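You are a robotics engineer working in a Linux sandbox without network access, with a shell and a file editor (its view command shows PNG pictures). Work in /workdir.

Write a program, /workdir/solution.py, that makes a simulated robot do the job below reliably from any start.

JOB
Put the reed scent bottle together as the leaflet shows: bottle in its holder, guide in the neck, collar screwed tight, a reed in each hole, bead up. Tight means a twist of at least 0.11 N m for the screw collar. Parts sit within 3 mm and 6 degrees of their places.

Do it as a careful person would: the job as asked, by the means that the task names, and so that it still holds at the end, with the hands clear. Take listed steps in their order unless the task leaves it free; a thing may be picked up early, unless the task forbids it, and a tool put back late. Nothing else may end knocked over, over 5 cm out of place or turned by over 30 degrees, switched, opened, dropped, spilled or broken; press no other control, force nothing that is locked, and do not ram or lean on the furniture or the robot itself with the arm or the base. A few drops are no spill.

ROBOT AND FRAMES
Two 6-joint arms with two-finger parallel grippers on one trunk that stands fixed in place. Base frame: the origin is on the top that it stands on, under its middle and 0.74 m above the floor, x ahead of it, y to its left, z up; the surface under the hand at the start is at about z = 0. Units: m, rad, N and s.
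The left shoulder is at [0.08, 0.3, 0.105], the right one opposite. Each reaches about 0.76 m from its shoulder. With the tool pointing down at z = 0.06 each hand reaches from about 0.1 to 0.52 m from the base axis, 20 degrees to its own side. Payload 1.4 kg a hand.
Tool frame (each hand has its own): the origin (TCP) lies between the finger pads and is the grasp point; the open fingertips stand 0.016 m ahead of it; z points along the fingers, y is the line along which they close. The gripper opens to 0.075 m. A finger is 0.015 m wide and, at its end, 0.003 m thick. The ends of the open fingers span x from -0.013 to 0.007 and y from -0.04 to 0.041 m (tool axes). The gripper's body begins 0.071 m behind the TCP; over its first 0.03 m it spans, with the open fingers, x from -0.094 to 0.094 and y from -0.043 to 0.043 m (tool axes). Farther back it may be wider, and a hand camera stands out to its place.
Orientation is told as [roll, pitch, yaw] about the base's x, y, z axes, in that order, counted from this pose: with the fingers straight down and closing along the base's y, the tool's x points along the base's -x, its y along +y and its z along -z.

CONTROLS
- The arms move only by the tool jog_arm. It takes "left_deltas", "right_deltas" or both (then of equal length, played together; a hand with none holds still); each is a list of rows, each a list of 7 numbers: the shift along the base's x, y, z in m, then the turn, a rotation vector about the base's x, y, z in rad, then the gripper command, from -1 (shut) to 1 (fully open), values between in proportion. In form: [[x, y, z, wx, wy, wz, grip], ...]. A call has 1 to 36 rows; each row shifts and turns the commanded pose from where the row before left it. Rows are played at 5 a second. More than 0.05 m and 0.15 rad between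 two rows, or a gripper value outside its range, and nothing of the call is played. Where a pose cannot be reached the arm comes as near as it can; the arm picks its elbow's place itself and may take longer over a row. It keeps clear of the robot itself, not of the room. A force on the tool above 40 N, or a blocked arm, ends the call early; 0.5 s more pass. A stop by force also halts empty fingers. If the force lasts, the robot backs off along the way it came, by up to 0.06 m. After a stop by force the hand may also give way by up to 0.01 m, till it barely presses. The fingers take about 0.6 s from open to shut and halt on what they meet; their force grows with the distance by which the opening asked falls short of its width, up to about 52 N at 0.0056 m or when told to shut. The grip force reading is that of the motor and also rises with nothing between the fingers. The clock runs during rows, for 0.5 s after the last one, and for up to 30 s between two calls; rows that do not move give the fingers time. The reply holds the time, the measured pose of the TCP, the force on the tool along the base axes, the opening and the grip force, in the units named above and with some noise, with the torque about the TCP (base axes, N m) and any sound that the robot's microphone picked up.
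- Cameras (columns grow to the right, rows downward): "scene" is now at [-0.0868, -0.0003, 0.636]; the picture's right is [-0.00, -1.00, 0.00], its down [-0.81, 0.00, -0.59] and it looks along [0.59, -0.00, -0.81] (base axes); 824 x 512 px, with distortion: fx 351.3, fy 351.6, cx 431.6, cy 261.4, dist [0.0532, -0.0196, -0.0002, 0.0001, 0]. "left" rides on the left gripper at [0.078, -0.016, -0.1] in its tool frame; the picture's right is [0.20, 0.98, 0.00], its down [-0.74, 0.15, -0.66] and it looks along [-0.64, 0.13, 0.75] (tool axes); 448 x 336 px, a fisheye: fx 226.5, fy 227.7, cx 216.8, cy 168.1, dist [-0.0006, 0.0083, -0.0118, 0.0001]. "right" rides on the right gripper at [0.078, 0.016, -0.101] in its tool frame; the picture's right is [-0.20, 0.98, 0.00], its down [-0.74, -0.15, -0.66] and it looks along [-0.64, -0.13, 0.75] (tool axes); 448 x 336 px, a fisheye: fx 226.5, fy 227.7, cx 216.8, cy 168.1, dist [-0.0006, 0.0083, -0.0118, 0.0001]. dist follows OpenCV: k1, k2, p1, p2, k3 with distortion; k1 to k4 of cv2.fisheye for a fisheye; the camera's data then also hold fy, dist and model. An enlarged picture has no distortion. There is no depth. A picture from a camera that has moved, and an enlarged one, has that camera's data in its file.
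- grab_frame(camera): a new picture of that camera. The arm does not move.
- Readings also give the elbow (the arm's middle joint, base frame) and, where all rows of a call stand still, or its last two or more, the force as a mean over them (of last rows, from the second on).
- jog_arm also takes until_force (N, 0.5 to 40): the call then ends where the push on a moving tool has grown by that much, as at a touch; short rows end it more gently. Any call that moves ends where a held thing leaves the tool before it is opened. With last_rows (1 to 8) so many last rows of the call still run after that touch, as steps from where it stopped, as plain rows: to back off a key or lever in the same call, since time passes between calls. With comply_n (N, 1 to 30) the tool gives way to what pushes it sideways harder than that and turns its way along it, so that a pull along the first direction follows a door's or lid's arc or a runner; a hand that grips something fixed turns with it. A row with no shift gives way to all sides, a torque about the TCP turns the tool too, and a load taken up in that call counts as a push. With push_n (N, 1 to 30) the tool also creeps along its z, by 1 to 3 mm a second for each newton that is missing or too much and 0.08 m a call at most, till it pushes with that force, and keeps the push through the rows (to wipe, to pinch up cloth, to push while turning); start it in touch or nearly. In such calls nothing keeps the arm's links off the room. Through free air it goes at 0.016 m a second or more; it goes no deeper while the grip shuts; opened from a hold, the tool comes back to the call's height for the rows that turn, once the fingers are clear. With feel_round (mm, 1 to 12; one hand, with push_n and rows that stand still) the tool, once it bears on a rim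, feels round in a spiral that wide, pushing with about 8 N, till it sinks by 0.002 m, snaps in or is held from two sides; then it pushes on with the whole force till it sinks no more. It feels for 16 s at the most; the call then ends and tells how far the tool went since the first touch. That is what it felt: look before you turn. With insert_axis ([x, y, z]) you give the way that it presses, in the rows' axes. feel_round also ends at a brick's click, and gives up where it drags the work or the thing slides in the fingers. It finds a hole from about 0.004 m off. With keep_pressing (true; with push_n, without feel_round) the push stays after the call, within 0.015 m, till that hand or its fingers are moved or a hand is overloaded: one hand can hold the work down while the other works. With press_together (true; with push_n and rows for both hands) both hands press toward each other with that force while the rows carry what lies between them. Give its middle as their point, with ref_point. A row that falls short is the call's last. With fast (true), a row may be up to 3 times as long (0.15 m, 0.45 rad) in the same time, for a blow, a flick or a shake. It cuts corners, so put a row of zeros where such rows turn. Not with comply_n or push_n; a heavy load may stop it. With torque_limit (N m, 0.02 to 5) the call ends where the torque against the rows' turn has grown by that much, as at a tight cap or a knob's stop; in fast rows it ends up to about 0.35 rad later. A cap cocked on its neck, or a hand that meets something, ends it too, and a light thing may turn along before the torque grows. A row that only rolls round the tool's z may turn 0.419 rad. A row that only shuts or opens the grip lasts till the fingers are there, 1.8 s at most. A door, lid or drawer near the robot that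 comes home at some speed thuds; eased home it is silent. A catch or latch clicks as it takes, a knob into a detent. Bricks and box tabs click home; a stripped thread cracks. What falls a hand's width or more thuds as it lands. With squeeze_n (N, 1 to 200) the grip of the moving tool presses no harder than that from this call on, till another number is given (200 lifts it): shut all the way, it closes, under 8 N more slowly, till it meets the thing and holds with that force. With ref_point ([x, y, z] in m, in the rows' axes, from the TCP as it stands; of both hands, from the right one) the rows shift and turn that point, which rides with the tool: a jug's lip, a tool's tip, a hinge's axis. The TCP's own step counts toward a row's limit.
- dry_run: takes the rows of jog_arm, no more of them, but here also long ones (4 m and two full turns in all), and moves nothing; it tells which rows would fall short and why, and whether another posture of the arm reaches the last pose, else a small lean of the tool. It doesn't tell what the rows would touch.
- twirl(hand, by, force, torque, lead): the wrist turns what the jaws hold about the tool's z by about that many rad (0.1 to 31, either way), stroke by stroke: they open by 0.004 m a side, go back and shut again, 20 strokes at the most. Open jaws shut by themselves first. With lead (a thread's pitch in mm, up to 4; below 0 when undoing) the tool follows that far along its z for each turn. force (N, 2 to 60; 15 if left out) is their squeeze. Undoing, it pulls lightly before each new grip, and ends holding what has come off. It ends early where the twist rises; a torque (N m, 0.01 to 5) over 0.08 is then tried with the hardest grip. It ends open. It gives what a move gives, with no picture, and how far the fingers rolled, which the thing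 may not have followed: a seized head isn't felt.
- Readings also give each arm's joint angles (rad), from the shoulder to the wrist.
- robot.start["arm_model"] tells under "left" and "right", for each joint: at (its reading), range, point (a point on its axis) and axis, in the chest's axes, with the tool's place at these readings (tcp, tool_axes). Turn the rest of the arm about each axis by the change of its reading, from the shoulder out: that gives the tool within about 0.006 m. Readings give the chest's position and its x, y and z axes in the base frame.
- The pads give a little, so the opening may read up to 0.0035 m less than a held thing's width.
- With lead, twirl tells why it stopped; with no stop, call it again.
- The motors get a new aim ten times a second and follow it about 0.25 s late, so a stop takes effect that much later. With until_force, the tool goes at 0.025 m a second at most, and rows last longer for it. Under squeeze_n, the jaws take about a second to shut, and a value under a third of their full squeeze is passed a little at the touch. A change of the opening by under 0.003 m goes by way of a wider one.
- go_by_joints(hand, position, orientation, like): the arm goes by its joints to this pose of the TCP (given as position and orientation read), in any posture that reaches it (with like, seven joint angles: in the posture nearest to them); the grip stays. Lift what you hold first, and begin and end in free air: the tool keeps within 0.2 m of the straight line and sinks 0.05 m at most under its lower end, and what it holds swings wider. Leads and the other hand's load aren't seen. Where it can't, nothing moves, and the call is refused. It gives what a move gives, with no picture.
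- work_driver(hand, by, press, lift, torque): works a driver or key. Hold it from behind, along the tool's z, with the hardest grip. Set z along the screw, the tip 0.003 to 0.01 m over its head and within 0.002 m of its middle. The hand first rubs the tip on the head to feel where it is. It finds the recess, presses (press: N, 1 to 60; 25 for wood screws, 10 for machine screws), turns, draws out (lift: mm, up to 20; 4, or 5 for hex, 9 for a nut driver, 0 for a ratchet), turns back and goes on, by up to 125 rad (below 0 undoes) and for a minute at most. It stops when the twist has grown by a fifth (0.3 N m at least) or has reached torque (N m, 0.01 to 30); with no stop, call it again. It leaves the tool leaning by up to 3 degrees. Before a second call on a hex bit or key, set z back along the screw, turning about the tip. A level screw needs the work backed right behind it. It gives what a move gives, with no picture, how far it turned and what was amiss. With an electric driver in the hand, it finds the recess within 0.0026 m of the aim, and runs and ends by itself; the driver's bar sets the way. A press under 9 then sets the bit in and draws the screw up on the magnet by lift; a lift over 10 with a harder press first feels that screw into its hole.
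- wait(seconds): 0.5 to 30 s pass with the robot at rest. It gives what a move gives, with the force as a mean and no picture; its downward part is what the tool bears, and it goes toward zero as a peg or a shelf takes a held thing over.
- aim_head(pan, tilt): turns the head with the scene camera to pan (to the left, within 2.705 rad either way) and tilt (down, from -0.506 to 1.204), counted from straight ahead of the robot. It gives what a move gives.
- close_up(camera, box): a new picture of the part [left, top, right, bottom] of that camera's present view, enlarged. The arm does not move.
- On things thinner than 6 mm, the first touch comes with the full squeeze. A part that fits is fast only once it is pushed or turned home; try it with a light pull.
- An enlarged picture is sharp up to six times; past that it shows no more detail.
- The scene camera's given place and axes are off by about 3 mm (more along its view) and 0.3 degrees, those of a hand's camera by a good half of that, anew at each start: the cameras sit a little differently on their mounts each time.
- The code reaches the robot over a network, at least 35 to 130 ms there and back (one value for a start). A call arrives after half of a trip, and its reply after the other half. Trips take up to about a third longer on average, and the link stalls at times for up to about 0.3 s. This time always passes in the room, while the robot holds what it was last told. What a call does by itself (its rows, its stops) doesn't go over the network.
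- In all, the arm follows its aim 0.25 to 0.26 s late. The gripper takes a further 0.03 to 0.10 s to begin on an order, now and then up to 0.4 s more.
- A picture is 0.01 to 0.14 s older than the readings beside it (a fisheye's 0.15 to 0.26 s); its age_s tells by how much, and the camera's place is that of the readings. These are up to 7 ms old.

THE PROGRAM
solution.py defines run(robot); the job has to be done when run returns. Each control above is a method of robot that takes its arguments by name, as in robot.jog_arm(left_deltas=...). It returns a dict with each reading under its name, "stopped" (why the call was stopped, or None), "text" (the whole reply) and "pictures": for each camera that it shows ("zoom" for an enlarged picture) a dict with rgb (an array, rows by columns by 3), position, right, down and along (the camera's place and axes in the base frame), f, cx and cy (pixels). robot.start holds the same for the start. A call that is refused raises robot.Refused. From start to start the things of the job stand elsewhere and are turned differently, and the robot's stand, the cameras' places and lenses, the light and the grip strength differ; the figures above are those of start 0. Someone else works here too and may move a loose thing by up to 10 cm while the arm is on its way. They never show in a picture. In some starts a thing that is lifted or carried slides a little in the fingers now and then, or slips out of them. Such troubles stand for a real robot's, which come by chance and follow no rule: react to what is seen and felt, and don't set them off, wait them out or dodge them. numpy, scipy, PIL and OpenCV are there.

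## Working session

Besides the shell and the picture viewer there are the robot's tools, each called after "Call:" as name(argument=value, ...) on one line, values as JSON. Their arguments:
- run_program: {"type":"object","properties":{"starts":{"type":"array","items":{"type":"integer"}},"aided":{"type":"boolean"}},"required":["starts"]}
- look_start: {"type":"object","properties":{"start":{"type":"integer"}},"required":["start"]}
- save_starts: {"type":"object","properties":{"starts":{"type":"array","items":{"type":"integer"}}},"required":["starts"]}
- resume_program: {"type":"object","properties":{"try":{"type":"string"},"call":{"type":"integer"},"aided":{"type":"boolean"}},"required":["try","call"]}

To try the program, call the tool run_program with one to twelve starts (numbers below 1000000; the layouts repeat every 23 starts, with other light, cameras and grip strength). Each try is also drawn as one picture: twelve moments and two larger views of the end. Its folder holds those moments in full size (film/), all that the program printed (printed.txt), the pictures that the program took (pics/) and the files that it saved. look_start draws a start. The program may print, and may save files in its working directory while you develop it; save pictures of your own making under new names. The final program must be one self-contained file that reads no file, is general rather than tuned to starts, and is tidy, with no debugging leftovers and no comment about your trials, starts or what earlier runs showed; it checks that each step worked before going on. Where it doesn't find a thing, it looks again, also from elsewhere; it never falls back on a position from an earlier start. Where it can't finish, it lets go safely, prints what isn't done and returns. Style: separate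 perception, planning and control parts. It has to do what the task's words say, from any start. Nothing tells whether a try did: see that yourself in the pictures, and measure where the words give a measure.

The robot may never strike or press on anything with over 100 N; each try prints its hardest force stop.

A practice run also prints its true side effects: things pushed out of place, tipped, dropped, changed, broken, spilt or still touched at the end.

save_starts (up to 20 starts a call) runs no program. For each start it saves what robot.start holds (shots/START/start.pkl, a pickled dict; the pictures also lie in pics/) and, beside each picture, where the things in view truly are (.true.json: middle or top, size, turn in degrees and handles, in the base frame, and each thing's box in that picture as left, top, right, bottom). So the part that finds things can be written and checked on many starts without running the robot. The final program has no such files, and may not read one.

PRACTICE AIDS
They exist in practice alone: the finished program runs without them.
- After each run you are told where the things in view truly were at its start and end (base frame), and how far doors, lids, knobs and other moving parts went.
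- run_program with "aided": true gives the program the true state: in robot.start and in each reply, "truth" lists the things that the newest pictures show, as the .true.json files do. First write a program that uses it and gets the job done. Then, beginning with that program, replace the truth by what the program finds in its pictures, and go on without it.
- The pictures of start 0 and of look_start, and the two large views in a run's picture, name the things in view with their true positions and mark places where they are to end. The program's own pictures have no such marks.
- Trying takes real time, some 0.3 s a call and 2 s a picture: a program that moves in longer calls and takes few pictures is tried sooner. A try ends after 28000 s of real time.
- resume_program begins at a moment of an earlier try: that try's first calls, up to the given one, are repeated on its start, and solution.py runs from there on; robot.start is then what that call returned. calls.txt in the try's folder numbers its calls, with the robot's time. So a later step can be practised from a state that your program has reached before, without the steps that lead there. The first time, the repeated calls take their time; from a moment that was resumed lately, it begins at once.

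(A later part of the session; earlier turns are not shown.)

```bash
cd /workdir; cat src/e_job.py
```

```text
# =============================================================================
# The job
# =============================================================================

TRIES = 5
FIRM, TIGHT = 0.2, 0.3      # N m as read, with the wrist's friction in it


def is_tight(twists):
    """Whether the twists read so far show the collar to be tight: a high one, or a run of firm ones."""
    return max(twists, default=0) > TIGHT or sum(twist > FIRM for twist in twists) >= 6


class Job:
    """The steps of the leaflet, each checked, and tried again after a trouble."""

    def __init__(self, robot):
        self.troubles = Trouble, robot.Refused
        self.hands = left, right = Hand(robot, 'left'), Hand(robot, 'right')
        left.other, right.other = right, left
        self.world = World()
        self.observer = Observer(robot, self.hands, self.world)
        self.planner = Planner(self.hands, self.world)
        self.calibrated = set()
        self.turn_left, self.tightened = THREAD_TURN, False
        self.lookout, self.lookout_flaws = None, 0.0    # the hand that stands watching the guide
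        self.doubts = []

    # ---- Getting about ------------------------------------------------------

    def travel(self, hand, joints):
        """Goes to a posture; a watching arm that is in the way is parked first."""
        if joints is None:
            raise Trouble(f'the {hand.side} arm cannot reach that far')
        if self.lookout is hand.other and self.planner.space(hand, load=hand.load).gap_to_other_arm(joints) < 0.04:
            self.park(hand.other)
        try:
            way = self.planner.way(hand, joints)
        except Trouble:
            if self.lookout is not hand.other:
                raise
            self.park(hand.other)
            way = self.planner.way(hand, joints)
        hand.follow(way, 0.11 if hand.load else 0.16, rest=3)

    def park(self, hand):
        if self.lookout is hand:
            self.lookout = None
        if not hand.is_parked:
            self.travel(hand, hand.parked)
        hand.regain_aim()

    def calibrate(self, hand, shape=HOLDER):
        """Learns an arm's errors from two looks at the holder or the rack, unless that is done."""
        if (hand, shape) in self.calibrated:
            return
        hand.open_to(WIDEST)
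        for joints in self.planner.two_looks(hand, self.world[shape]):
            self.travel(hand, joints)
            self.observer.look_at(hand, self.world[shape], FIXED if shape is HOLDER else STANDING, 0.03)
        self.calibrated.add((hand, shape))

    # ---- Finding things -----------------------------------------------------

    def look_around(self, is_seen):
        """Tries to see something in a wide view, if need be with the head turned and an arm moved away."""
        if is_seen(self.observer.overview()):
            return True
        for hand in self.hands[::-1]:
            try:
                if is_seen(self.observer.overview(0.6 * hand.model.sign, 1.1)):
                    return True
                with suppress(Trouble):
                    self.travel(hand, hand.mirrored(LEANING))
                if is_seen(self.observer.overview(0.5 * hand.model.sign, 1.0)):
                    return True
            finally:
                self.observer.overview()
                self.park(hand)
        return False

    def survey(self, *shapes):
        missing = list(shapes)

        def all_seen(wide):
            for shape in list(missing):
                if self.observer.find(shape, wide, missing):
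                    missing.remove(shape)
            return not missing

        if not self.look_around(all_seen):
            raise Trouble(f'the {missing[0].name} is not to be seen')

    def survey_reeds(self):
        self.world.reeds = []
        self.look_around(lambda wide: self.observer.find_reeds())

    def follow_holder(self):
        if not self.observer.holder_is_near():
            self.survey(HOLDER)

    def make_room(self):
        """Takes the arms out of the head's view, as far aside as the room allows."""
        for hand in self.hands:
            hand.rise()
        self.observer.look_at_room()
        for hand in self.hands:
            hand.parked = self.planner.plan_parking(hand)
            self.park(hand)

    def first_survey(self):
        self.observer.look_at_room()
        self.survey(HOLDER)
        self.observer.level_head()
        self.survey(RACK, BOTTLE, GUIDE, COLLAR)
        self.survey_reeds()

    # ---- Bottle, guide and collar ---------------------------------------------

    def take_hold(self, hand, thing):
        """Shuts the fingers on a thing that lies between them."""
        part = PART_OF[thing.shape]
        hand.grip(part.squeeze)
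        if abs(hand.opening + 0.001 - part.width) > 0.003:
            raise Trouble(f'the fingers did not close on the {part.shape.name} as they should')
        hand.load = between_pads(thing.moved(inv(hand.tool)))

    def pick(self, hand, part, tilt, yaw):
        clear = part.shape.height - part.tip_height

        def grasp():
            return held_frame(self.world[part.shape], yaw) @ part.grip(tilt)

        hand.open_to(part.opening)
        self.travel(hand, hand.model.joints_for(hand.model.raised(grasp(), clear + 0.034)))
        for lift in (min(clear + 0.004, 0.02), 0):
            self.world.note(self.observer.look_at(hand, self.world[part.shape], LOOSE, 0.02 if lift else 0.01))
            hand.glide(shifted(grasp(), lift * Z))
        hand.line_up(grasp(), np.zeros(3), [0.0012, 0.0012, 0.0007, 0.025, 0.025, 0.03])
        self.take_hold(hand, self.world[part.shape])
        del self.world.things[part.shape]
        as_taken = hand.load
        hand.glide(shifted(hand.tool, 0.045 * Z))
        self.observer.measure_load(hand, hand.close_up(hand.held.hull, 0.008), afresh=True)
        if np.linalg.norm(hand.load.middle - as_taken.middle) > 0.012:
            self.lay_down(hand)
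            raise Trouble(f'the {part.shape.name} has slid in the fingers')

    def let_go(self, hand, thing):
        """Opens the fingers and rises from the held thing, which is left as given."""
        part, hand.load = PART_OF[thing.shape], None
        if part is A_REED:
            self.world.reeds.append(thing)
        else:
            self.world.note(thing)
        hand.open_to(part.width + 0.016)
        hand.glide(hand.model.raised(hand.tool, part.shape.height - part.tip_height + 0.014))

    def lay_down(self, hand):
        """Lowers the held thing straight onto the table and lets go."""
        for height, speed in ((0.008, 0.06), (-0.005, 0.025)):
            lowest = min(hand.held.hull[:, 2].min(), hand.fingertip[2] - 0.008)
            hand.glide(shifted(hand.tool, (height - lowest) * Z), speed, touching=height < 0)
        self.let_go(hand, hand.held)

    def set_down(self, hand, stop, yaw):
        """Leaves the held thing at a place on the table."""
        self.travel(hand, hand.model.joints_for(shifted(held_frame(stop, yaw) @ grip_of(hand.load), 0.035 * Z)))
        self.lay_down(hand)

    def put(self, hand, part, yaw):
        """Lowers the held part into its place and lets go."""
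        holder = self.world[HOLDER]

        def tool_at(lift):
            place = apply(holder.pose, (part.seat + lift) * Z)
            held_yaw = hand.load.moved(tool_holding(hand.load, place, yaw)).yaw
            return tool_holding(hand.load, place, yaw + (wrap(holder.yaw - held_yaw, np.pi / 2) if part is THE_BOTTLE else 0))

        self.travel(hand, hand.model.joints_for(tool_at(part.clear + 0.018)))
        holder = self.observer.look_at_holder(hand)
        hover = max(0.005, 0.4 * part.rim)
        hand.glide(tool_at(part.rim + hover))
        tolerance = [0.0006, 0.0006, 0.0016, 0.015, 0.015, 0.015 if part is THE_BOTTLE else 0.2]
        for _ in range(4):
            holder = self.observer.look_at_holder(hand)
            if not hand.line_up(tool_at(part.rim), hand.load.position, tolerance, hover):
                break
        hand.dip(hand.load.position, holder.position[2] + part.seat + part.rim - 0.005, tries=2)
        hand.glide(tool_at(-0.003), 0.025, touching=True)
        holder = self.observer.look_at_holder(hand, load_shows=part is not THE_BOTTLE)
        miss = apply(inv(holder.pose), hand.held.position) - part.seat * Z
        dbg('seen at', miss * 1000)
        if np.linalg.norm(miss) > part.rim / 2:
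            raise Trouble(f'the {part.shape.name} did not go home')
        self.let_go(hand, hand.held.moved(self.world[HOLDER].pose @ inv(holder.pose)))

    def fit_part(self, part):
        """Puts the bottle, the guide or the collar in its place."""
        for _ in range(5):
            miss = np.inf if self.world.is_on_table(part.shape) else self.observer.height_in_place(part.shape, part.seat)
            if miss < 0.0022:
                self.world.assembled.append(part.shape)
                return
            if miss == np.inf:
                self.survey(part.shape)
            plan = self.planner.plan_transfer(part)
            dbg(part.shape.name, plan.hand.side, plan.tilt, plan.take_yaw, plan.put_yaw, plan.stop and plan.stop.middle * 1000)
            self.calibrate(plan.hand)
            self.pick(plan.hand, part, plan.tilt, plan.take_yaw)
            if plan.stop is None:
                self.put(plan.hand, part, plan.put_yaw)
            else:
                self.set_down(plan.hand, plan.stop, plan.put_yaw)
            self.park(plan.hand)
        raise Trouble(f'the {part.shape.name} does not sit in its place')

    # ---- Screwing the collar tight ----------------------------------------------

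    def find_collar(self, hand):
        """The collar's place for the hand; its height also checks how far it is still to be turned."""
        place = self.observer.look_at_collar(hand)
        by_height = THREAD_TURN * (1 + (self.world[COLLAR].position[2] - THE_COLLAR.seat) / THREAD_DEPTH)
        dbg('turn left', self.turn_left, 'by height', by_height)
        self.turn_left = np.clip(self.turn_left, by_height - 1.6, by_height + 1.6)
        return place

    def tighten(self):
        """Screws the collar down in long strokes, then in small steps till the twist says that it is tight."""
        hand, tilt, first, last = self.planner.plan_strokes()
        dbg('strokes', hand.side, tilt, first, last)
        grip, yaw = THE_COLLAR.grip(tilt), (first + last) / 2
        self.calibrate(hand)
        hand.open_to(THE_COLLAR.opening)
        self.travel(hand, hand.model.joints_for(hand.model.raised(upright(self.world[COLLAR].position, yaw) @ grip, 0.04)))
        place = self.find_collar(hand)
        hand.glide(upright(place, yaw) @ grip)
        twists = []
        while not is_tight(twists):
            start = min(first, max(last + self.turn_left + 0.8, (first + last) / 2))
            hand.swing(upright(place, yaw) @ grip, place, start - yaw)
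            place, yaw = self.find_collar(hand), start
            hand.line_up(upright(place, yaw) @ grip, np.zeros(3), [0.001, 0.001, 0.0013, 0.025, 0.025, 0.03])
            hand.grip(THE_COLLAR.squeeze)
            while not is_tight(twists) and yaw - last > 0.03:
                if len(twists) > 50:
                    raise Trouble('the collar does not get tight')
                turn = min(max(self.turn_left - 0.15, 0.04), yaw - last)
                sink = THREAD_PITCH * turn / (2 * np.pi) * Z
                hand.swing(upright(place, yaw) @ grip, place, -turn, -sink, touching=True)
                place, yaw = place - sink, yaw - turn
                twists.append(hand.torque[2])
                self.turn_left -= turn
                dbg('  turned %.2f left %.2f twist %.2f' % (turn, self.turn_left, twists[-1]))
            self.world.note(Thing(COLLAR, upright([*self.world[COLLAR].position[:2], place[2]])))
            hand.open_to(THE_COLLAR.opening)
        hand.glide(hand.model.raised(hand.tool, 0.04))
        self.park(hand)
        self.follow_holder()
        if self.observer.height_in_place(COLLAR, THE_COLLAR.seat - THREAD_DEPTH) > 0.0018:
            raise Trouble('the collar is stiff but not down')
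        self.tightened = True

    # ---- Reeds --------------------------------------------------------------

    def prepare_reeds(self):
        """Measures the guide's holes and the reeds in the rack."""
        if self.observer.height_in_place(GUIDE, THE_GUIDE.seat) > 0.0022:
            raise Trouble('the guide does not show in the neck')
        self.survey(RACK)
        self.survey_reeds()

    def take_reed(self):
        """Takes a reed by its bead and draws it out of the rack. Gives the hand that holds it."""
        hand, reed, tilt, yaw = self.planner.plan_reed(self.observer.head.lens.eye)
        if self.lookout is not hand.other:
            self.lookout = None
            self.park(hand.other)
        dbg('reed', hand.side, tilt, yaw, reed.position * 1000)
        self.calibrate(hand)
        self.calibrate(hand, RACK)
        hand.open_to(A_REED.opening)

        def grasp():
            return held_frame(reed, yaw) @ A_REED.grip(tilt)

        self.travel(hand, hand.model.joints_for(shifted(grasp(), 0.04 * Z)))
        self.observer.look_at_reed(hand, reed)
        hand.glide(shifted(grasp(), 0.018 * Z))
        hand.glide(grasp(), 0.04)
        hand.line_up(grasp(), np.zeros(3), [0.0015, 0.0015, 0.0012, 0.025, 0.025, 0.04])
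        self.take_hold(hand, reed)
        self.world.reeds.remove(reed)
        taken_at = hand.tool
        for step in self.planner.way_out(reed):
            hand.glide(step @ taken_at, 0.05, touching=True)
            dbg('  drawn', twist_between(hand.tool, step @ taken_at, hand.tool[:3, 3]) * 1000)
        return hand

    def bring_reed(self, hand):
        """Takes the held reed to beside the guide and the other hand to where it can watch. Gives the plan."""
        watcher = hand.other
        tolerated = self.lookout_flaws + 1 if self.lookout is watcher else -np.inf
        plan = self.planner.plan_insertion(hand, self.observer.head.lens.eye, tolerated)
        dbg('  hole', plan.hole, 'yaw %.2f' % plan.yaw, 'flaws %.2f' % plan.flaws, (plan.stage - self.world.guide_top) * 1000)
        lookout = watcher.joints if plan.lookout is None else plan.lookout
        self.travel(hand, hand.model.joints_for(tool_holding(hand.load, plan.stage, plan.yaw)))
        if plan.lookout is not None or self.lookout is not watcher:
            watcher.open_to(WIDEST)
            self.travel(watcher, lookout)
            self.observer.begin_watch(watcher)
            self.lookout, self.lookout_flaws = watcher, plan.flaws
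        return plan

    def enter_hole(self, hand, plan, earlier):
        """Brings the held reed's tip over its hole and a little way into it."""
        def tool_at(height):
            return tool_holding(hand.load, [*self.world.hole(plan.hole)[:2], height], plan.yaw)

        top = self.world.guide_top[2]
        hand.glide(tool_holding(hand.load, plan.stage, plan.yaw))
        for _ in range(3):
            hand.glide(tool_at(top + 0.011), 0.04)
            for _ in range(5):
                self.observer.measure_reed_over(hand, earlier)
                if not hand.line_up(tool_at(top), hand.load.position, [0.0008, 0.0008, 0.002, 0.02, 0.02, 0.2], 0.008, 4):
                    break
            for tries in (1, 2):
                hand.dip(hand.load.position, top - 0.009, tries)
                self.observer.measure_reed_over(hand, earlier)
                miss = apply(inv(hand.held.pose), self.world.hole(plan.hole))
                dbg('  in hole', miss * 1000, 'lean %.3f' % lean_of(hand.held.pose))
                if np.hypot(*miss[:2]) > 0.0022:
                    break
                if miss[2] > 0.005:
                    return
            dbg('Trouble: missed once')
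            hand.glide(shifted(hand.tool, (top + 0.011 - hand.held.position[2]) * Z), 0.04, touching=True)
        raise Trouble('the reed missed its hole')

    def lower_reed(self, hand, plan):
        """Lowers a reed that has entered its hole as far as the other beads leave room for the fingers."""
        height = A_REED.seat + max(REED_LENGTH + 0.003 - (hand.fingertip - hand.held.position)[2], 0)
        tool = tool_holding(hand.load, [*self.world.hole(plan.hole)[:2], height], plan.yaw)
        self.world.placed[plan.hole], hand.load = self.world.reed_in(plan.hole), None
        hand.glide(tool, 0.04, touching=True)

    def settle_reed(self, hand, number, earlier):
        """Checks that a reed has gone down its hole, and taps it where its bead has caught on the others."""
        for _ in range(3):
            reed, is_proud = self.observer.look_at_hole(hand.other, number, earlier)
            if reed is None:
                break
            self.world.placed[number] = reed
            if not is_proud:
                return
            dbg('Trouble: proud')
            hand.open_to(0.004)
            top, fingertip = apply(reed.pose, REED_LENGTH * Z), apply(inv(hand.tool), hand.fingertip)
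            hand.glide(shifted(hand.tool, top + 0.03 * Z - hand.fingertip))
            hand.dip(fingertip, top[2] + 0.002)
            hand.glide(shifted(hand.tool, 0.04 * Z))
        if number not in self.world.placed:
            raise Trouble('the reed has fallen beside its hole')
        self.doubts.append('one reed was not seen to go all the way down')

    def place_reed(self):
        hand = next((hand for hand in self.hands if hand.load), None) or self.take_reed()
        plan = self.bring_reed(hand)
        earlier = self.observer.measure_reed_beside(hand)
        try:
            self.enter_hole(hand, plan, earlier)
            self.lower_reed(hand, plan)
        except Trouble as trouble:
            if hand.load:
                raise
            print(f'Trouble: {trouble}.')
        hand.open_to(A_REED.opening)
        hand.glide(shifted(hand.tool, 0.04 * Z))
        hand.regain_aim()
        self.settle_reed(hand, plan.hole, earlier)

    # ---- Troubles -----------------------------------------------------------

    def worker_first(self):
        return sorted(self.hands, key=lambda hand: hand is self.lookout)

    def withdraw(self, hand, keep_reed=True):
        """Takes a hand up from its work and parks it, having left on the table what it holds."""
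        if hand.load is None and hand.command == -1:
            hand.open_to(hand.opening + 0.016)
        if not hand.is_parked:
            with suppress(Trouble):
                hand.glide(self.planner.plan_rise(hand), touching=True)
            hand.regain_aim()
        if hand.load and not (keep_reed and hand.load.shape is REED):
            self.set_down(hand, *self.planner.plan_rest(hand))
        self.park(hand)

    def recover(self):
        """Clears the view and finds again whatever may have been moved."""
        for hand in self.worker_first():
            self.withdraw(hand)
        self.follow_holder()
        self.survey(RACK, *(part.shape for part in PARTS if part.shape not in self.world.assembled
                            and self.observer.height_in_place(part.shape, part.seat) == np.inf))
        self.survey_reeds()

    def persist(self, step, *arguments):
        for count in range(TRIES):
            self.planner.whim = 1.5 * max(count - 1, 0)
            try:
                if count:
                    self.recover()
                return step(*arguments)
            except self.troubles as trouble:
                print(f'Trouble: {trouble}.')
        raise Trouble(f'{TRIES} tries in a row went wrong')

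    def assemble(self):
        self.make_room()
        self.persist(self.first_survey)
        for part in PARTS:
            self.persist(self.fit_part, part)
        self.persist(self.tighten)
        self.persist(self.prepare_reeds)
        while len(self.world.placed) < REED_COUNT:
            self.persist(self.place_reed)

    def clear_hands(self):
        """Leaves on the table whatever is still held, and parks both arms."""
        for hand in self.worker_first() * 2:
            with suppress(*self.troubles):
                self.withdraw(hand, keep_reed=False)

    def report(self):
        undone = [f'the {part.shape.name} is not in place' for part in PARTS if part.shape not in self.world.assembled]
        if not self.tightened:
            undone.append('the collar is not tight')
        if len(self.world.placed) < REED_COUNT:
            undone.append(f'the guide holds only {len(self.world.placed)} of the {REED_COUNT} reeds')
        undone += [f'the {hand.side} hand still holds the {hand.load.shape.name}' for hand in self.hands if hand.load]
        print(f'Not done: {"; ".join(undone)}.' if undone else 'Done: the reed scent bottle is put together.')
        for doubt in self.doubts:
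            print(f'Not sure: {doubt}.')


def run(robot):
    job = Job(robot)
    try:
        job.assemble()
    except job.troubles as trouble:
        print(f'Giving up: {trouble}.')
    finally:
        job.clear_hands()
        job.report()
```

```bash
cd /workdir; cat src/d_control.py; cat src/b_watch.py
```

```text
# =============================================================================
# Control
# =============================================================================

class Hand:
    """One arm with its gripper and its camera.

    Friction holds each joint anywhere within a band round its aim. A moving joint is therefore aimed
    past its goal by half that band, and afterwards at the band's middle, where it stays put while
    other joints move. Every move scatters the joints that take part, so fine moves use few of them.
    """
    FRICTION = np.array([0.006, 0.017, 0.016, 0.022, 0.021, 0.012])
    SCATTER = 0.002
    SHOULDER = np.eye(6)[1]
    ROWS = 36

    def __init__(self, robot, side):
        self.robot, self.side = robot, side
        self.model = ArmModel(1 if side == 'left' else -1)
        self.camera = Camera(robot, side)
        self._read(robot.start)
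        self.aim, self.aim_is_known = self.joints, False
        self.bias, self.friction = np.zeros(6), self.FRICTION.copy()
        self.stuck = np.zeros(6)    # how many times in a row each joint has not followed
        self.command = 1.0
        self.load = None            # the held thing, in the tool's frame
        self.other = None           # the other hand
        self.parked = self.mirrored([0, *PARKED[1:]])

        self.model.mount = self.camera.lens.pose = inv(self.model.read_tool(self.joints)) @ self.camera.lens.pose
        self.model.learn_mount(self.camera.lens, self.opening)

    def _read(self, reply):
        turn = Rotation.from_euler('xyz', reply[f'{self.side}_orientation']).as_matrix() @ DOWN
        self.joints = self.model.read_joints(pose(reply[f'{self.side}_position'], turn))
        self.opening, self.torque = reply[f'{self.side}_grip_width'], reply[f'{self.side}_wrist_torque']
        return reply

    @property
    def tool(self):
        return self.model.tool(self.joints)

    @property
    def held(self):
        return self.load.moved(self.tool)

    @property
    def fingertip(self):
        """The lowest point of the fingers, midway between them."""
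        balls = np.array(self.parts()[-4::2])
        lowest = balls[:, (balls[..., 2] - balls[..., 3]).mean(0).argmin()].mean(0)
        return lowest[:3] - lowest[3] * Z

    def parts(self):
        return self.model.parts(self.joints, self.opening)

    def mirrored(self, posture):
        """This arm's form of a posture of the left arm."""
        return np.where(ArmModel.UNLOADED, self.model.sign, 1) * posture

    @property
    def is_parked(self):
        return np.abs(self.joints - self.parked).max() < 0.1

    def close_up(self, points, margin):
        self.camera.lens.pose = self.model.camera(self.joints)
        self.camera.correction = self.camera.lens.pose @ inv(self.model.read_tool(self.joints) @ self.model.mount)
        return self.camera.close_up(points, margin).hide(self.parts()[-4:])

    def _jog(self, rows, **options):
        for first in range(0, len(rows), self.ROWS):
            chunk = [[*map(float, row), float(self.command)] for row in rows[first:first + self.ROWS]]
            reply = self._read(self.robot.jog_arm(**{f'{self.side}_deltas': chunk}, **options))
            why = reply['stopped'] or ''
            if why:
                self.lose_aim()
            if self.load and ('left the tool' in why or self.opening < PART_OF[self.load.shape].slimmest):
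                lost, self.load = self.load, None
                raise Trouble(f'the {lost.shape.name} has slipped out of the fingers')
            if why:
                raise Trouble(f'the {self.side} arm {why}')

    def lose_aim(self):
        """Notes that the robot has set the arm's aim by itself."""
        self.aim, self.aim_is_known = self.joints + self.bias, False

    def regain_aim(self):
        """In free air, sets the arm's aim to where it stands."""
        if self.aim_is_known:
            return
        tool, sign, aim = self.model.read_tool(self.joints), self.model.sign, self.joints
        like = [-sign * aim[0], aim[1], 0, aim[2], aim[3], sign * aim[4] + np.pi / 2, sign * aim[5]]
        try:
            self._read(self.robot.go_by_joints(
                hand=self.side, position=tool[:3, 3].tolist(), like=[float(angle) for angle in like],
                orientation=Rotation.from_matrix(tool[:3, :3] @ DOWN).as_euler('xyz').tolist()))
        except self.robot.Refused:
            return
        self.aim, self.aim_is_known = aim, True

    def _aim_at(self, aims):
        aims = np.clip(aims, LOW + 0.003, HIGH - 0.003)
        tools, rows = self.model.read_tool(np.vstack([self.aim, aims])), []
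        for start, end in zip(tools, tools[1:]):
            twist = twist_between(start, end, start[:3, 3])
            count = 1 + int(max(np.linalg.norm(twist[:3]) / 0.048, np.linalg.norm(twist[3:]) / 0.145))
            rows += [twist / count] * count
        self.aim = aims[-1]
        self._jog(rows)

    def _drive(self, postures, touching=False, rest=2):
        """Plays one row for each posture. Moves in free air also teach the joints' bias and friction."""
        aims, at, before, bearing = [], self.joints, self.joints, np.zeros(6)
        for posture in postures:
            moves = np.abs(posture - at) > 0.001
            bearing, at = np.where(moves, np.sign(posture - at), bearing), np.where(moves, posture, at)
            aims.append(np.where(bearing, at + self.bias + bearing * (self.friction + 0.002 * self.stuck), self.aim))
        self._aim_at(aims + aims[-1:] * rest + [np.where(bearing, at + self.bias, self.aim)])
        if self.aim_is_known and np.abs(at - self.joints).max() > 0.12:
            self.lose_aim()
            raise Trouble(f'the {self.side} arm fell short of its goal')
        if self.aim_is_known and not touching:
            stuck = (self.joints - before) * bearing < 0.25 * np.minimum(np.abs(at - before), 0.01)
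            miss = np.clip(at - self.joints + 0.002 * bearing * self.stuck, -0.02, 0.02) * np.abs(bearing)
            scatter = np.clip(miss, -0.005, 0.005)
            self.stuck = np.where(bearing, stuck * np.minimum(self.stuck + 1, 2), self.stuck)
            self.bias = np.clip(self.bias + 0.2 * scatter + 0.6 * (miss - scatter), -0.05, 0.05)
            self.friction = np.clip(self.friction + 0.15 * scatter * bearing, 0.4 * self.FRICTION, 1.8 * self.FRICTION)

    def follow(self, way, speed=0.16, touching=False, rest=2):
        """Moves through a list of postures, starting and ending gently."""
        way = np.array([self.joints, *way])
        places = self.model.read_tool(way)[:, :3, 3]
        lengths = np.maximum(np.linalg.norm(np.diff(places, axis=0), axis=1), 0.3 * np.abs(np.diff(way, axis=0)).max(1))
        along = np.r_[0, np.cumsum(lengths + 1e-9)]
        time = np.linspace(0, 1, 3 + int(6 * along[-1] / speed))[1:]
        share = time - 0.7 * np.sin(2 * np.pi * time) / (2 * np.pi) * np.abs(2 * time - 1)
        self._drive(np.array([np.interp(share * along[-1], along, angles) for angles in way.T]).T, touching, rest)

    def line(self, tool):
        """The postures that take the tool straight to a pose."""
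        start = self.tool
        twist = twist_between(start, tool, start[:3, 3])
        count = 1 + int(max(np.linalg.norm(twist[:3]) / 0.012, np.linalg.norm(twist[3:]) / 0.08))
        way = [self.model.joints_for(twisted(start, twist * k / count, start[:3, 3])) for k in range(1, count + 1)]
        if any(posture is None for posture in way):
            raise Trouble(f'the {self.side} arm cannot reach that far')
        return way

    def glide(self, tool, speed=0.06, touching=False):
        self.follow(self.line(tool), speed, touching)

    def swing(self, tool, centre, turn, shift=np.zeros(3), touching=False):
        """Turns the tool from a pose about an upright axis, as a screw turns."""
        count = 1 + int(abs(turn) / 0.1)
        way = [self.model.joints_for(twisted(tool, np.r_[shift, turn * Z] * k / count, centre)) for k in range(1, count + 1)]
        if any(posture is None for posture in way):
            raise Trouble(f'the {self.side} arm cannot turn that far')
        self.follow(way, 0.2 if touching else 0.25, touching)

    def dipped(self, joints, point, height):
        """The posture at which the shoulder alone has brought a point of the tool's frame to a height."""
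        for _ in range(3):
            place = apply(self.model.tool(joints), point)
            lever = (place - self.model.base) @ heading(joints[0]) - JOINT_PLACES[1, 0]
            if lever < 0.08:
                raise Trouble(f'the work is too near the {self.side} shoulder')
            joints = joints + (place[2] - height) / lever * self.SHOULDER
        return joints

    def dip(self, point, height, tries=1):
        """Lowers a point of the tool's frame to a height by the shoulder alone, aiming lower where it stays short."""
        aim = height
        for _ in range(tries):
            self.follow([self.dipped(self.joints, point, aim)], 0.025, touching=True)
            shortfall = apply(self.tool, point)[2] - height
            if shortfall < 0.002:
                break
            aim -= shortfall

    def line_up(self, tool, point, tolerance, hover=0.0, tries=8):
        """Nudges the arm till the tool has a pose, or hovers so that a dip will give it that pose.

        The tolerance is a twist about a point of the tool's frame. Tells whether any nudge was needed.
        """
        height = apply(tool, point)[2]

        def miss_at(joints):
            there = self.model.tool(self.dipped(joints, point, height) if hover else joints)
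            miss = twist_between(there, tool, apply(there, point))
            miss[2] = height + hover - apply(self.model.tool(joints), point)[2]
            return miss / tolerance

        def cost(step):
            return np.square(miss - slopes @ step).sum() + np.square(self.SCATTER * slopes[:, step != 0]).sum()

        for count in range(tries):
            miss = miss_at(self.joints)
            if np.abs(miss).max() < (1 + 0.1 * (count - 1) if count else 1.3):
                return count > 0
            slopes = np.array([miss - miss_at(self.joints + step) for step in 1e-4 * np.eye(6)]).T / 1e-4
            steps = [chosen * np.linalg.lstsq(slopes * chosen, miss, rcond=None)[0]
                     for chosen in map(np.array, itertools.product((1, 0), repeat=6)) if chosen.any()]
            self._drive(np.linspace(self.joints, self.joints + min(steps, key=cost), 3)[1:], rest=1)
        return True

    def rise(self):
        """Goes straight up and back, which needs no knowledge of the table."""
        tool, axis = self.tool, np.cross(heading(self.joints[0]), Z)
        way = [self.model.read_joints(twisted(tool, np.r_[0.04 * k * Z, 0.24 * k * axis], tool[:3, 3])) for k in range(1, 5)]
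        self.follow([joints for joints in way if leeway(joints) > 0] + [np.r_[self.joints[0], PARKED[1:]]])
        self.regain_aim()

    def open_to(self, opening):
        self.command = np.clip(2 * opening / WIDEST - 1, -1, 1)
        self._jog([np.zeros(6)])

    def grip(self, force):
        self.command = -1.0
        self._jog([np.zeros(6)] * 2, squeeze_n=force)
# How far things may lie from where they are believed to be.
FIXED = spread(0.0002, 0.0002, 0.001, 0.001)
STANDING = spread(0.001, 0.0002, 0.001, 0.01)
SIGHTED = spread(0.003, 0.0003, 0.002, 0.1)
LOOSE = spread(0.004, 0.0007, 0.004, 0.08)
SEATED = spread(0.0005, 0.003, 0.02, 0.03)
AS_GRIPPED = np.diag(np.square([0.0005, 0.0006, 0.0005, 0.005, 0.006, 0.008]))
SLID = np.diag(np.square([0.004, 0.0006, 0.004, 0.005, 0.1, 0.008]))
SUNK = np.diag(np.square([0.0014, 0.0005, 0.0014, 0.005, 0.025, 0.008]))
IN_RACK = spread(0.003, 0.001, 0.02, 0.02)
IN_GUIDE = spread(0.0005, 0.0001, 0.025, 0.001)
AS_DRAWN = spread(0.0025, 0.003, 0.035, 0.001)
AS_MEASURED = spread(0.0012, 0.0002, 0.01, 0.001)
SWUNG = np.diag(np.square([0.003, 0.002, 0.003, 0.03, 0.15, 0.03]))


class Observer:
    """Looks through the cameras, and keeps the world and the arms' models up to date."""

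    def __init__(self, robot, hands, world):
        self.robot, self.hands, self.world = robot, hands, world
        self.head, self.head_aim = Camera(robot, 'scene'), None
        self.anchor = np.eye(4)     # sets right the views of the hand that watches the guide

    # ---- From the head ------------------------------------------------------

    def from_head(self, points=None, margin=0.02):
        view = self.head.wide() if points is None else self.head.close_up(points, margin)
        return view.hide([part for hand in self.hands for part in hand.parts()])

    def overview(self, pan=0.0, tilt=1.0):
        if self.head_aim != (pan, tilt):
            self.robot.aim_head(pan=pan, tilt=tilt)
            self.head_aim = pan, tilt
        return self.from_head()

    def look_at_room(self):
        wide = self.overview()
        self.world.table_sides = table_sides(wide, self.world.table_sides)
        leaflet = find_leaflet(wide)
        if leaflet is not None:
            self.world.note(leaflet)

    def find(self, shape, wide, missing):
        """Looks for a thing on the table in a wide view and measures it in an enlarged one. Tells whether it is found."""
        others = [] if shape is HOLDER else self.world.others(REED, *missing)
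        ways_to_rest = (False, True) if shape in (BOTTLE, RACK) else (False,)
        quality, best = 0.55, None
        for thing in (thing for on_side in ways_to_rest
                      for thing in sightings(wide, shape, on_side, self.world.things.get(LEAFLET), others)):
            seen, fit = fit_any_yaw(self.from_head(thing.hull), thing, SIGHTED, others)
            dbg('find', shape.name, 'lies' * int(lies(seen.pose)), seen.middle * 1000, 'q %.2f' % fit.quality)
            if fit.quality > quality:
                quality, best = fit.quality, seen
            if quality > 0.8:
                break
        if best is not None:
            self.world.note(best)
        return best is not None

    def find_reeds(self):
        """Adds the reeds that show in the rack to those known. Tells whether all reeds are now accounted for."""
        world, found = self.world, []
        for rack in [world[RACK]] + [world[RACK].turned(np.pi)] * int(lies(world[RACK].pose)):
            with suppress(Trouble):
                view = self.from_head(np.vstack([rack.hull, rack.hull + 0.125 * rack.axis]), 0.01)
                found.append((reeds_in_rack(view, rack), rack))
        reeds, rack = max(found, key=lambda pair: len(pair[0]), default=([], None))
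        if len(reeds) > len(world.reeds):
            world.note(rack)
        world.reeds += [reed for reed in reeds if all(known.distance(reed.middle) > 0.012 for known in world.reeds)]
        dbg('reeds', len(reeds), len(world.reeds))
        return len(world.reeds) + len(world.placed) + sum(hand.load is not None for hand in self.hands) >= REED_COUNT

    def level_head(self):
        """Sets the head camera's height by the known size of the holder."""
        holder = self.world[HOLDER]
        fit = fit_things([self.from_head(holder.hull)], [holder], spread(0.006, 0.006, 0.003, 0.01))
        if fit.quality > 0.6:
            seen = Thing(HOLDER, fit.moved(holder.pose))
            self.head.correction = shifted(self.head.correction, -seen.position[2] * Z)
            self.world.things[HOLDER] = Thing(HOLDER, upright(seen.position * [1, 1, 0], seen.yaw))

    def holder_is_near(self):
        """Measures the holder again, if it is near where it was last seen."""
        holder = self.world.things.get(HOLDER)
        fit = NO_FIT if holder is None else fit_things([self.from_head(holder.hull)], [holder], LOOSE, self.world.others(HOLDER))
        if fit.quality > 0.7:
            self.world.note(Thing(HOLDER, fit.moved(holder.pose)))
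        return fit.quality > 0.7

    def height_in_place(self, shape, height):
        """Measures a part that should be in the holder. Gives how far from a height it sits."""
        thing = Thing(shape, self.world[HOLDER].pose @ pose(height * Z))
        view, others = self.from_head(thing.hull, 0.015), self.world.others(shape)
        if shape is GUIDE:
            thing, fit = fit_any_yaw(view, thing, SEATED, others)
        else:
            fit = fit_things([view], [thing], SEATED, others)
            thing = Thing(shape, fit.moved(thing.pose))
        if fit.quality < 0.6:
            return np.inf
        self.world.note(thing)
        return abs(thing.position[2] - height) + 0.02 * lean_of(thing.pose)

    # ---- From a hand --------------------------------------------------------

    def register(self, hand, view, things, slack):
        """Corrects the arm's model by things in its camera's view. Gives the step to where they are seen."""
        prior = 1.5 * hand.model.doubt(hand.joints, things[0].middle) + slack
        others = self.world.others(*(thing.shape for thing in things)) + ([hand.held] if hand.load else [])
        fit = fit_things([view], things, prior, others)
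        if fit.quality < 0.45:
            raise Trouble(f'the {hand.side} camera does not show the {things[0].shape.name} where it was')
        before = hand.model.camera(hand.joints)
        hand.model.learn_camera(hand.joints, fit, prior)
        correction = hand.model.camera(hand.joints) @ inv(before)
        view.pose = correction @ view.pose
        return correction @ fit.moved(np.eye(4))

    def look_at(self, hand, thing, slack, margin):
        """Gives a thing as the hand's camera sees it."""
        return thing.moved(self.register(hand, hand.close_up(thing.hull, margin), [thing], slack))

    def measure_load(self, hand, view, afresh=False):
        """Finds where the held thing sits in the fingers; of the faint glass, only a clear slide counts later on."""
        def fitted(prior, drop=0.0, search=False):
            thing = hand.held.moved(pose(-drop * Z))
            fit = fit_things([view], [thing], turned_spread(prior, hand.tool[:3, :3]), search=search)
            return fit.found, fit.quality, fit.moved(thing.pose)

        shape = hand.load.shape
        firm, slid = fitted(AS_GRIPPED), fitted(SLID, search=True)
        best = slid if slid[0] > 1.2 * firm[0] + 4 else firm
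        if shape is BOTTLE and best[1] < 0.6:
            sunk = max((fitted(SUNK, drop) for drop in np.arange(0.009, 0.031, 0.003)), key=lambda found: found[0])
            best = sunk if sunk[0] > 1.5 * best[0] + 4 and sunk[1] > 0.5 else best
        _, quality, seen = best
        if quality < 0.3 and (afresh or shape is not BOTTLE):
            raise Trouble(f'the {shape.name} is not in the fingers as it was')
        if afresh or shape is not BOTTLE or (best is not firm and quality > 0.3):
            hand.load = Thing(shape, inv(hand.tool) @ seen)

    def look_at_holder(self, hand, load_shows=True):
        """Measures the holder and the load in one view. Gives the holder as seen."""
        holder = self.world[HOLDER]
        view = hand.close_up(np.vstack([holder.hull, hand.held.hull]), 0.005)
        holder = holder.moved(self.register(hand, view, [holder], STANDING))
        if load_shows:
            self.measure_load(hand, view)
        return holder

    def look_at_collar(self, hand):
        """Measures the collar on the neck against the holder. Gives its place as the hand sees it."""
        holder, collar = self.world[HOLDER], self.world[COLLAR]
        view = hand.close_up(np.vstack([holder.hull, collar.hull]), 0.005)
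        step = self.register(hand, view, [holder], STANDING)
        others = [thing.moved(step) for thing in self.world.others(COLLAR)]
        fit = fit_things([view], [collar.moved(step)], spread(0.0006, 0.001, 0.005, 0.01), others)
        if fit.quality < 0.5:
            raise Trouble('the collar is not on the neck')
        seen = fit.moved(step @ collar.pose)
        self.world.note(Thing(COLLAR, inv(step) @ seen))
        return seen[:3, 3]

    def look_at_reed(self, hand, reed):
        """Measures a reed that is about to be taken, by its stem and then by its bead."""
        view, others = hand.close_up(reed.hull, 0.02), self.world.others(reed)
        stem = fit_stem([view], reed, IN_RACK, others)
        if stem.quality > 0.5:
            reed.pose = stem.moved(reed.pose)
        bead = fit_bead(view, reed, stem.covariance if stem.quality > 0.5 else IN_RACK, others)
        dbg('  bead q %.2f' % bead.quality, bead.twist * 1000)
        if bead.quality > 0.45:
            reed.pose = bead.moved(reed.pose)
        elif stem.quality <= 0.5:
            raise Trouble('the reed is not where it was')

    # ---- From the head and a watching hand ------------------------------------

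    def begin_watch(self, watcher):
        """Finds where a hand that has come to watch the guide truly is."""
        things = [self.world[shape] for shape in (HOLDER, COLLAR, GUIDE)]
        view = watcher.close_up(np.vstack([thing.hull for thing in things]), 0.03).hide(watcher.other.parts())
        self.anchor = inv(self.register(watcher, view, things, FIXED))

    def guide_in(self, view, doubt_of_height):
        """The guide as a view shows it; it has some play under the collar, and turns as reeds go in."""
        guide, prior = self.world[GUIDE], spread(0.001, doubt_of_height, 0.001, 0.08)
        hiding = self.world.others(GUIDE) + [hand.held for hand in self.hands if hand.load]
        fit = fit_things([view], [guide], prior, hiding)
        seen = Thing(GUIDE, fit.moved(guide.pose))
        if fit.quality < 0.85:
            seen, fit = max((seen, fit), fit_any_yaw(view, guide, prior, hiding), key=lambda pair: pair[1].found)
        if fit.quality < 0.55:
            raise Trouble('the guide is not where it was')
        return seen

    def views_of_guide(self, watcher, points):
        """Views of the guide, of the reeds in it and of some points, from the head and from a hand."""
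        column = self.world.guide_top + np.array([[0, 0, 0.01], [0, 0, 0.085]])
        points = np.vstack([points, column, self.world[COLLAR].hull])
        from_head, from_hand = self.from_head(points, 0.014), watcher.close_up(apply(inv(self.anchor), points), 0.014)
        from_hand.pose = self.anchor @ from_hand.pose
        from_hand.hide(watcher.other.parts())
        self.world.note(self.guide_in(from_head, 0.0001))
        from_hand.pose = shifted(from_hand.pose, self.world[GUIDE].position - self.guide_in(from_hand, 0.0005).position)
        return from_head, from_hand

    def _take_in_stem(self, hand, fit):
        if fit.quality < 0.3 or fit.found < 20:
            raise Trouble('the held reed is not to be seen')
        hand.load = Thing(REED, inv(hand.tool) @ fit.moved(hand.held.pose))

    def measure_reed_beside(self, hand):
        """Finds from two sides where the reed held beside the guide is, even if it has swung in the fingers.

        Gives the views; they tell its stem from those of the others later on.
        """
        def measure(prior, swing):
            held = hand.held
            points = apply(held.pose, [[0, 0, -0.008], [0, 0, 0.135]])
            points = np.vstack([points, points[0] + np.outer([-swing, swing], np.cross(hand.tool[:3, 1], held.axis)),
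                                [*self.world.guide_top[:2], points[1, 2]]])
            views = self.views_of_guide(hand.other, points)
            return views, fit_stem(views, held, prior, self.world.others(), tip_shows=not swing)

        views, fit = measure(AS_DRAWN, 0.0)
        if fit.quality < 0.5:
            swung = measure(turned_spread(SWUNG, hand.tool[:3, :3]), 0.05)[1]
            if swung.quality > fit.quality + 0.2:
                self._take_in_stem(hand, swung)
                views, fit = measure(AS_DRAWN, 0.0)
        self._take_in_stem(hand, fit)
        return views

    def measure_reed_over(self, hand, earlier):
        """Finds from two sides where the reed held over the guide, or in it, is."""
        views = self.views_of_guide(hand.other, apply(hand.held.pose, [[0, 0, -0.008], [0, 0, 0.12]]))
        self._take_in_stem(hand, fit_stem(views, hand.held, AS_MEASURED, self.world.others(REED), earlier))

    def look_at_hole(self, watcher, number, earlier):
        """Gives the reed that has come into a hole since some earlier views, or None, and whether it stands proud."""
        views = self.views_of_guide(watcher, self.world.guide_top + 0.085 * Z)
        reed, solids, pivot = self.world.reed_in(number), self.world.others(REED), self.world.guide_top[2] - A_REED.seat
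        prior, showing = IN_GUIDE, []
        for view, before in zip(views, earlier):
            fit = fit_stem([view], reed, prior, solids, [before], pivot)
            if fit.quality > 0.6:
                reed.pose, prior = fit.moved(reed.pose), fit.covariance
                showing.append(view)
        return (reed, any(stands_proud(view, reed) for view in showing)) if showing else (None, False)
```

```bash
cd /workdir; cat src/a_geometry.py
```

```text
"""Puts a reed scent bottle together: bottle, guide, collar, then five reeds.

The arms' readings are a few millimetres and degrees off, so every part is
measured in pictures against a model of its shape, and each picture of a hand
camera also corrects the model of that arm.

Parts of this file: geometry and shapes, perception, planning, control, the job.
Lengths are in metres and angles in radians; poses are 4 x 4 matrices.
"""
import heapq
import itertools
from contextlib import suppress
from dataclasses import dataclass, field

import cv2
import numpy as np
from scipy.spatial.distance import cdist
from scipy.spatial.transform import Rotation

# =============================================================================
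# Geometry and shapes
# =============================================================================

X, Y, Z = np.eye(3)
DOWN = np.diag([-1.0, 1.0, -1.0])


class Trouble(Exception):
    """A step did not work out; the job may try it again."""


def rot(vector):
    return cv2.Rodrigues(np.asarray(vector, float).reshape(3))[0]


def rotvec(rotation):
    return Rotation.from_matrix(rotation).as_rotvec()


def pose(position=(0, 0, 0), rotation=np.eye(3)):
    matrix = np.eye(4)
    matrix[:3, :3], matrix[:3, 3] = rotation, position
    return matrix


def upright(position, yaw=0.0):
    return pose(position, rot(yaw * Z))


def inv(matrix):
    return pose(-matrix[:3, :3].T @ matrix[:3, 3], matrix[:3, :3].T)


def apply(matrix, points):
    return np.asarray(points) @ matrix[:3, :3].T + matrix[:3, 3]


def shifted(matrix, shift):
    return pose(shift) @ matrix


def twisted(matrix, twist, centre):
    """The pose turned about a point by twist[3:] and shifted by twist[:3]."""
    turn = rot(twist[3:])
    return pose(centre + twist[:3] - turn @ centre, turn) @ matrix


def twist_between(start, end, centre):
    step = end @ inv(start)
    return np.r_[apply(step, centre) - centre, rotvec(step[:3, :3])]


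def unit(vectors):
    return vectors / (np.linalg.norm(vectors, axis=-1, keepdims=True) + 1e-12)


def wrap(angle, period=2 * np.pi):
    return (angle + period / 2) % period - period / 2


def heading(angle):
    return np.array([np.cos(angle), np.sin(angle), 0.0])


def azimuth(vector):
    return np.arctan2(vector[1], vector[0])


def lean_of(matrix):
    return np.arccos(np.clip(matrix[2, 2], -1, 1))


def lies(matrix):
    return lean_of(matrix) > np.pi / 4


def spread(across, up, lean, yaw):
    """Covariance of a twist, from its standard deviations."""
    return np.diag(np.square([across, across, up, lean, lean, yaw]))


def turned_spread(covariance, rotation):
    both = np.kron(np.eye(2), rotation)
    return both @ covariance @ both.T


@dataclass(frozen=True)
class Prism:
    """A rounded rectangle swept along z; a cylinder where it has no straight sides."""
    radius: float
    bottom: float
    top: float
    half_x: float = 0.0
    half_y: float = 0.0

    def distance(self, points):
        x = np.abs(points[..., 0]) - self.half_x
        y = np.abs(points[..., 1]) - self.half_y
        side = np.hypot(np.maximum(x, 0), np.maximum(y, 0)) - self.radius
        ends = np.maximum(self.bottom - points[..., 2], points[..., 2] - self.top)
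        return np.hypot(np.maximum(side, 0), np.maximum(ends, 0)) + np.minimum(np.maximum(side, ends), 0)


# How the inside of an edge differs from its outside, as weights on a view's
# channels: brightness, warmth, yellowness and the faint tint of the glass.
BRIGHTER = (1.0, 0, 0, 0)
DARKER = (-1.0, 0, 0, 0)
WARMER = (0, 2.0, 0, 0)
COOLER = (0, -2.0, 0, 0)
WOODEN = (0, 1.0, 1.0, 0)
PALE = (0.5, 1.0, 0, 0)
TINTED = (0, 0, 0, 2.0)


@dataclass(frozen=True)
class Ring:
    """A level edge; side tells which part of it shows: 'all', 'near' or 'far'."""
    radius: float
    z: float
    contrast: tuple
    side: str = 'all'
    half_x: float = 0.0
    half_y: float = 0.0
    centre: tuple = (0.0, 0.0)
    sunken: bool = False


@dataclass(frozen=True, eq=False)
class Shape:
    """A thing's body, the contrast of each prism's outline and its other edges."""
    name: str
    prisms: tuple
    outlines: tuple
    rings: tuple = ()
    period: float = 0.0         # turn after which it looks the same; 0 for a round thing
    colour: tuple = (0, 0, 0)   # brightness, warmth and yellowness over the table's

    @property
    def height(self):
        return max(prism.top for prism in self.prisms)

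    @property
    def reach(self):
        return max(np.hypot(p.half_x, p.half_y) + p.radius for p in self.prisms)

    def distance(self, points):
        return np.min([prism.distance(points) for prism in self.prisms], axis=0)


@dataclass(eq=False)
class Thing:
    shape: Shape
    pose: np.ndarray = field(repr=False)

    @property
    def position(self):
        return self.pose[:3, 3]

    @property
    def axis(self):
        return self.pose[:3, 2]

    @property
    def middle(self):
        return apply(self.pose, self.shape.height / 2 * Z)

    @property
    def yaw(self):
        return azimuth(self.pose[:3, 0])

    @property
    def hull(self):
        return apply(self.pose, hull_points(self.shape))

    def distance(self, points):
        return self.shape.distance(apply(inv(self.pose), points))

    def moved(self, step):
        return Thing(self.shape, step @ self.pose)

    def turned(self, angle):
        """The thing turned about the upright line through its middle."""
        return Thing(self.shape, twisted(self.pose, np.r_[0, 0, 0, angle * Z], self.middle))


def on_table(shape, place, on_side=False):
    """A thing that stands or lies on the table with its middle over a place."""
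    if not on_side:
        return Thing(shape, upright(place))
    half_width = max(prism.half_y + prism.radius for prism in shape.prisms)
    return Thing(shape, pose(place + half_width * Z + shape.height / 2 * Y, rot(np.pi / 2 * X)))


def hull_points(shape):
    """Points round a shape's surface."""
    ways = np.array([heading(angle) for angle in np.arange(8) * np.pi / 4])
    return np.vstack([np.sign(ways.round(6)) * [p.half_x, p.half_y, 0] + p.radius * ways + z * Z for p in shape.prisms
                      for z in np.linspace(p.bottom, p.top, 2 + int((p.top - p.bottom) / 0.03))])


REED_COUNT = 5
REED_PITCH = 0.034          # between the holes of the rack
REED_LENGTH = 0.161
BEAD_MIDDLE = 0.1533        # above the reed's tip
REED_SAG = 0.06             # in a rack that lies on its side
RACK_FLOOR = 0.008
SOCKET_FLOOR = 0.012
BOTTLE_FLOOR = 0.006
GUIDE_FLANGE = (0.0095, 0.012)
HOLES = np.array([0.01045 * heading(k * 2 * np.pi / REED_COUNT) + 0.022 * Z for k in range(REED_COUNT)])
LEAFLET_LEAN = 0.52

HOLDER = Shape(
    'holder', (Prism(0.008, 0.0026, 0.032, 0.052, 0.052),), (PALE,),
    (Ring(0.008, 0.032, BRIGHTER, 'near', 0.052, 0.052),
     Ring(0.003, 0.0302, DARKER, 'all', 0.0226, 0.0226, sunken=True)),
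    np.pi / 2, (0.56, 0.31, 0.05))
BOTTLE = Shape(
    'bottle', (Prism(0.005, 0.0006, 0.0678, 0.020, 0.020), Prism(0.004, 0.0678, 0.071, 0.0175, 0.0175),
               Prism(0.0187, 0.071, 0.085), Prism(0.0177, 0.085, 0.088)), (TINTED, None, TINTED, TINTED),
    (), np.pi / 2, (0.08, 0.29, 0.24))
GUIDE = Shape(
    'guide', (Prism(0.0126, 0, 0.002), Prism(0.0146, 0.002, GUIDE_FLANGE[0]), Prism(0.0185, *GUIDE_FLANGE),
              Prism(0.0155, GUIDE_FLANGE[1], 0.022)), (None, None, PALE, None),
    (Ring(0.0155, 0.022, BRIGHTER),)
    + tuple(Ring(0.00427, 0.022, DARKER, centre=tuple(hole[:2])) for hole in HOLES)
    + tuple(Ring(0.0026, 0.0204, DARKER, 'far', centre=tuple(hole[:2]), sunken=True) for hole in HOLES),
    2 * np.pi / REED_COUNT, (0.55, 0.28, 0.02))
COLLAR = Shape(
    'collar', (Prism(0.02445, 0.001, 0.0174), Prism(0.0229, 0.0174, 0.019)), (WARMER, WARMER),
    (Ring(0.02445, 0.0174, BRIGHTER, 'near'), Ring(0.0162, 0.019, DARKER, 'far'), Ring(0.0162, 0.019, COOLER, 'near')),
    0.0, (-0.25, 0.52, 0.22))
RACK = Shape(
    'rack', (Prism(0.005, 0, 0.044, 0.085, 0.025),), (WOODEN,),
    (Ring(0.005, 0.044, BRIGHTER, 'near', 0.085, 0.025),), np.pi, (0.25, 0.44, 0.30))
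REED = Shape(
    'reed', (Prism(0.0022, 0, 0.1456), Prism(0.003, 0.1456, 0.1485), Prism(0.0054, 0.1485, 0.158),
             Prism(0.003, 0.158, REED_LENGTH)), (DARKER, None, WOODEN, WOODEN), (), 0.0, (0.3, 0.44, 0.30))
LEAFLET = Shape('leaflet', (Prism(0.002, 0, 0.303, 0.0, 0.208),), (WARMER,), (), 2 * np.pi, (0.5, 0.31, 0.07))


@dataclass(frozen=True, eq=False)
class Part:
    """How a part is held, and how it goes into its place."""
    shape: Shape
    width: float        # between the fingers
    slimmest: float     # the opening under which it is not held any more
    opening: float      # of the fingers as they come down round it
    tip_height: float   # of the fingertips over its foot
    reach: float        # from the TCP on to its axis
    squeeze: float
    seat: float         # height of its foot once it is set in place
    rim: float          # how far over its seat the close fit begins
    clear: float        # how far over its seat it is clear of what is there

    def grip(self, tilt):
        """The tool's pose in the frame of the part."""
        height = self.tip_height + (0.016 - self.reach) * np.cos(tilt) + 0.006 * abs(np.sin(tilt))
        return pose(height * Z, rot(-tilt * Y) @ DOWN) @ pose(-self.reach * Z)


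NECK_TOP = SOCKET_FLOOR + BOTTLE.height
THREAD_PITCH = 0.003
THREAD_TURN = 4 * np.pi     # from the collar's seat till it is tight
THREAD_DEPTH = THREAD_PITCH * THREAD_TURN / (2 * np.pi)
THE_BOTTLE = Part(BOTTLE, 0.050, 0.045, 0.075, 0.040, 0.004, 45, SOCKET_FLOOR, 0.018, 0.020)
THE_GUIDE = Part(GUIDE, 0.031, 0.026, 0.052, 0.014, 0.0115, 20, NECK_TOP - GUIDE_FLANGE[0], 0.008, 0.0095)
THE_COLLAR = Part(COLLAR, 0.049, 0.044, 0.068, 0.005, 0.0115, 25, NECK_TOP - 0.0055, 0.007, 0.018)
A_REED = Part(REED, 0.011, 0.002, 0.028, 0.1455, 0.008, 8, SOCKET_FLOOR + BOTTLE_FLOOR, 0.0955, 0.0955)
PARTS = (THE_BOTTLE, THE_GUIDE, THE_COLLAR)
PART_OF = {part.shape: part for part in (*PARTS, A_REED)}


class World:
    """What is known of the things."""

    def __init__(self):
        self.things = {}        # by shape, where each was last seen
        self.assembled = []     # the shapes that are in place
        self.reeds = []         # those still to be fetched
        self.placed = {}        # the reeds in the guide, by the number of their hole
        self.table_sides = -0.4, 0.4    # in y; a wall may stand beyond them

    def __getitem__(self, shape):
        return self.things[shape]

    def others(self, *left_out):
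        things = [*self.things.values(), *self.reeds, *self.placed.values()]
        return [thing for thing in things if thing not in left_out and thing.shape not in left_out]

    def note(self, seen):
        """Takes in where a thing is seen; what is in the holder or the guide goes along with it."""
        shape, before = seen.shape, self.things.get(seen.shape)
        if before is not None and (shape is HOLDER or shape is GUIDE and GUIDE in self.assembled):
            seen = Thing(shape, upright([*seen.position[:2], before.position[2]],
                                        before.yaw + wrap(seen.yaw - before.yaw, shape.period)))
            step = seen.pose @ inv(before.pose)
            self.things.update({inner: self[inner].moved(step) for inner in self.assembled if shape is HOLDER})
            self.placed = {hole: reed.moved(step) for hole, reed in self.placed.items()}
        self.things[shape] = seen

    @property
    def guide_top(self):
        return apply(self[GUIDE].pose, GUIDE.height * Z)

    def hole(self, number):
        return apply(self[GUIDE].pose, HOLES[number])

    def reed_in(self, number):
        return Thing(REED, upright([*self.hole(number)[:2], A_REED.seat]))

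    def is_racked(self, reed):
        return self[RACK].distance(apply(reed.pose, 0.015 * Z)) < 0

    def is_on_table(self, shape):
        """Whether a part was last seen away from the holder."""
        return shape in self.things and np.hypot(*(self[shape].middle - self[HOLDER].middle)[:2]) > 0.04
```

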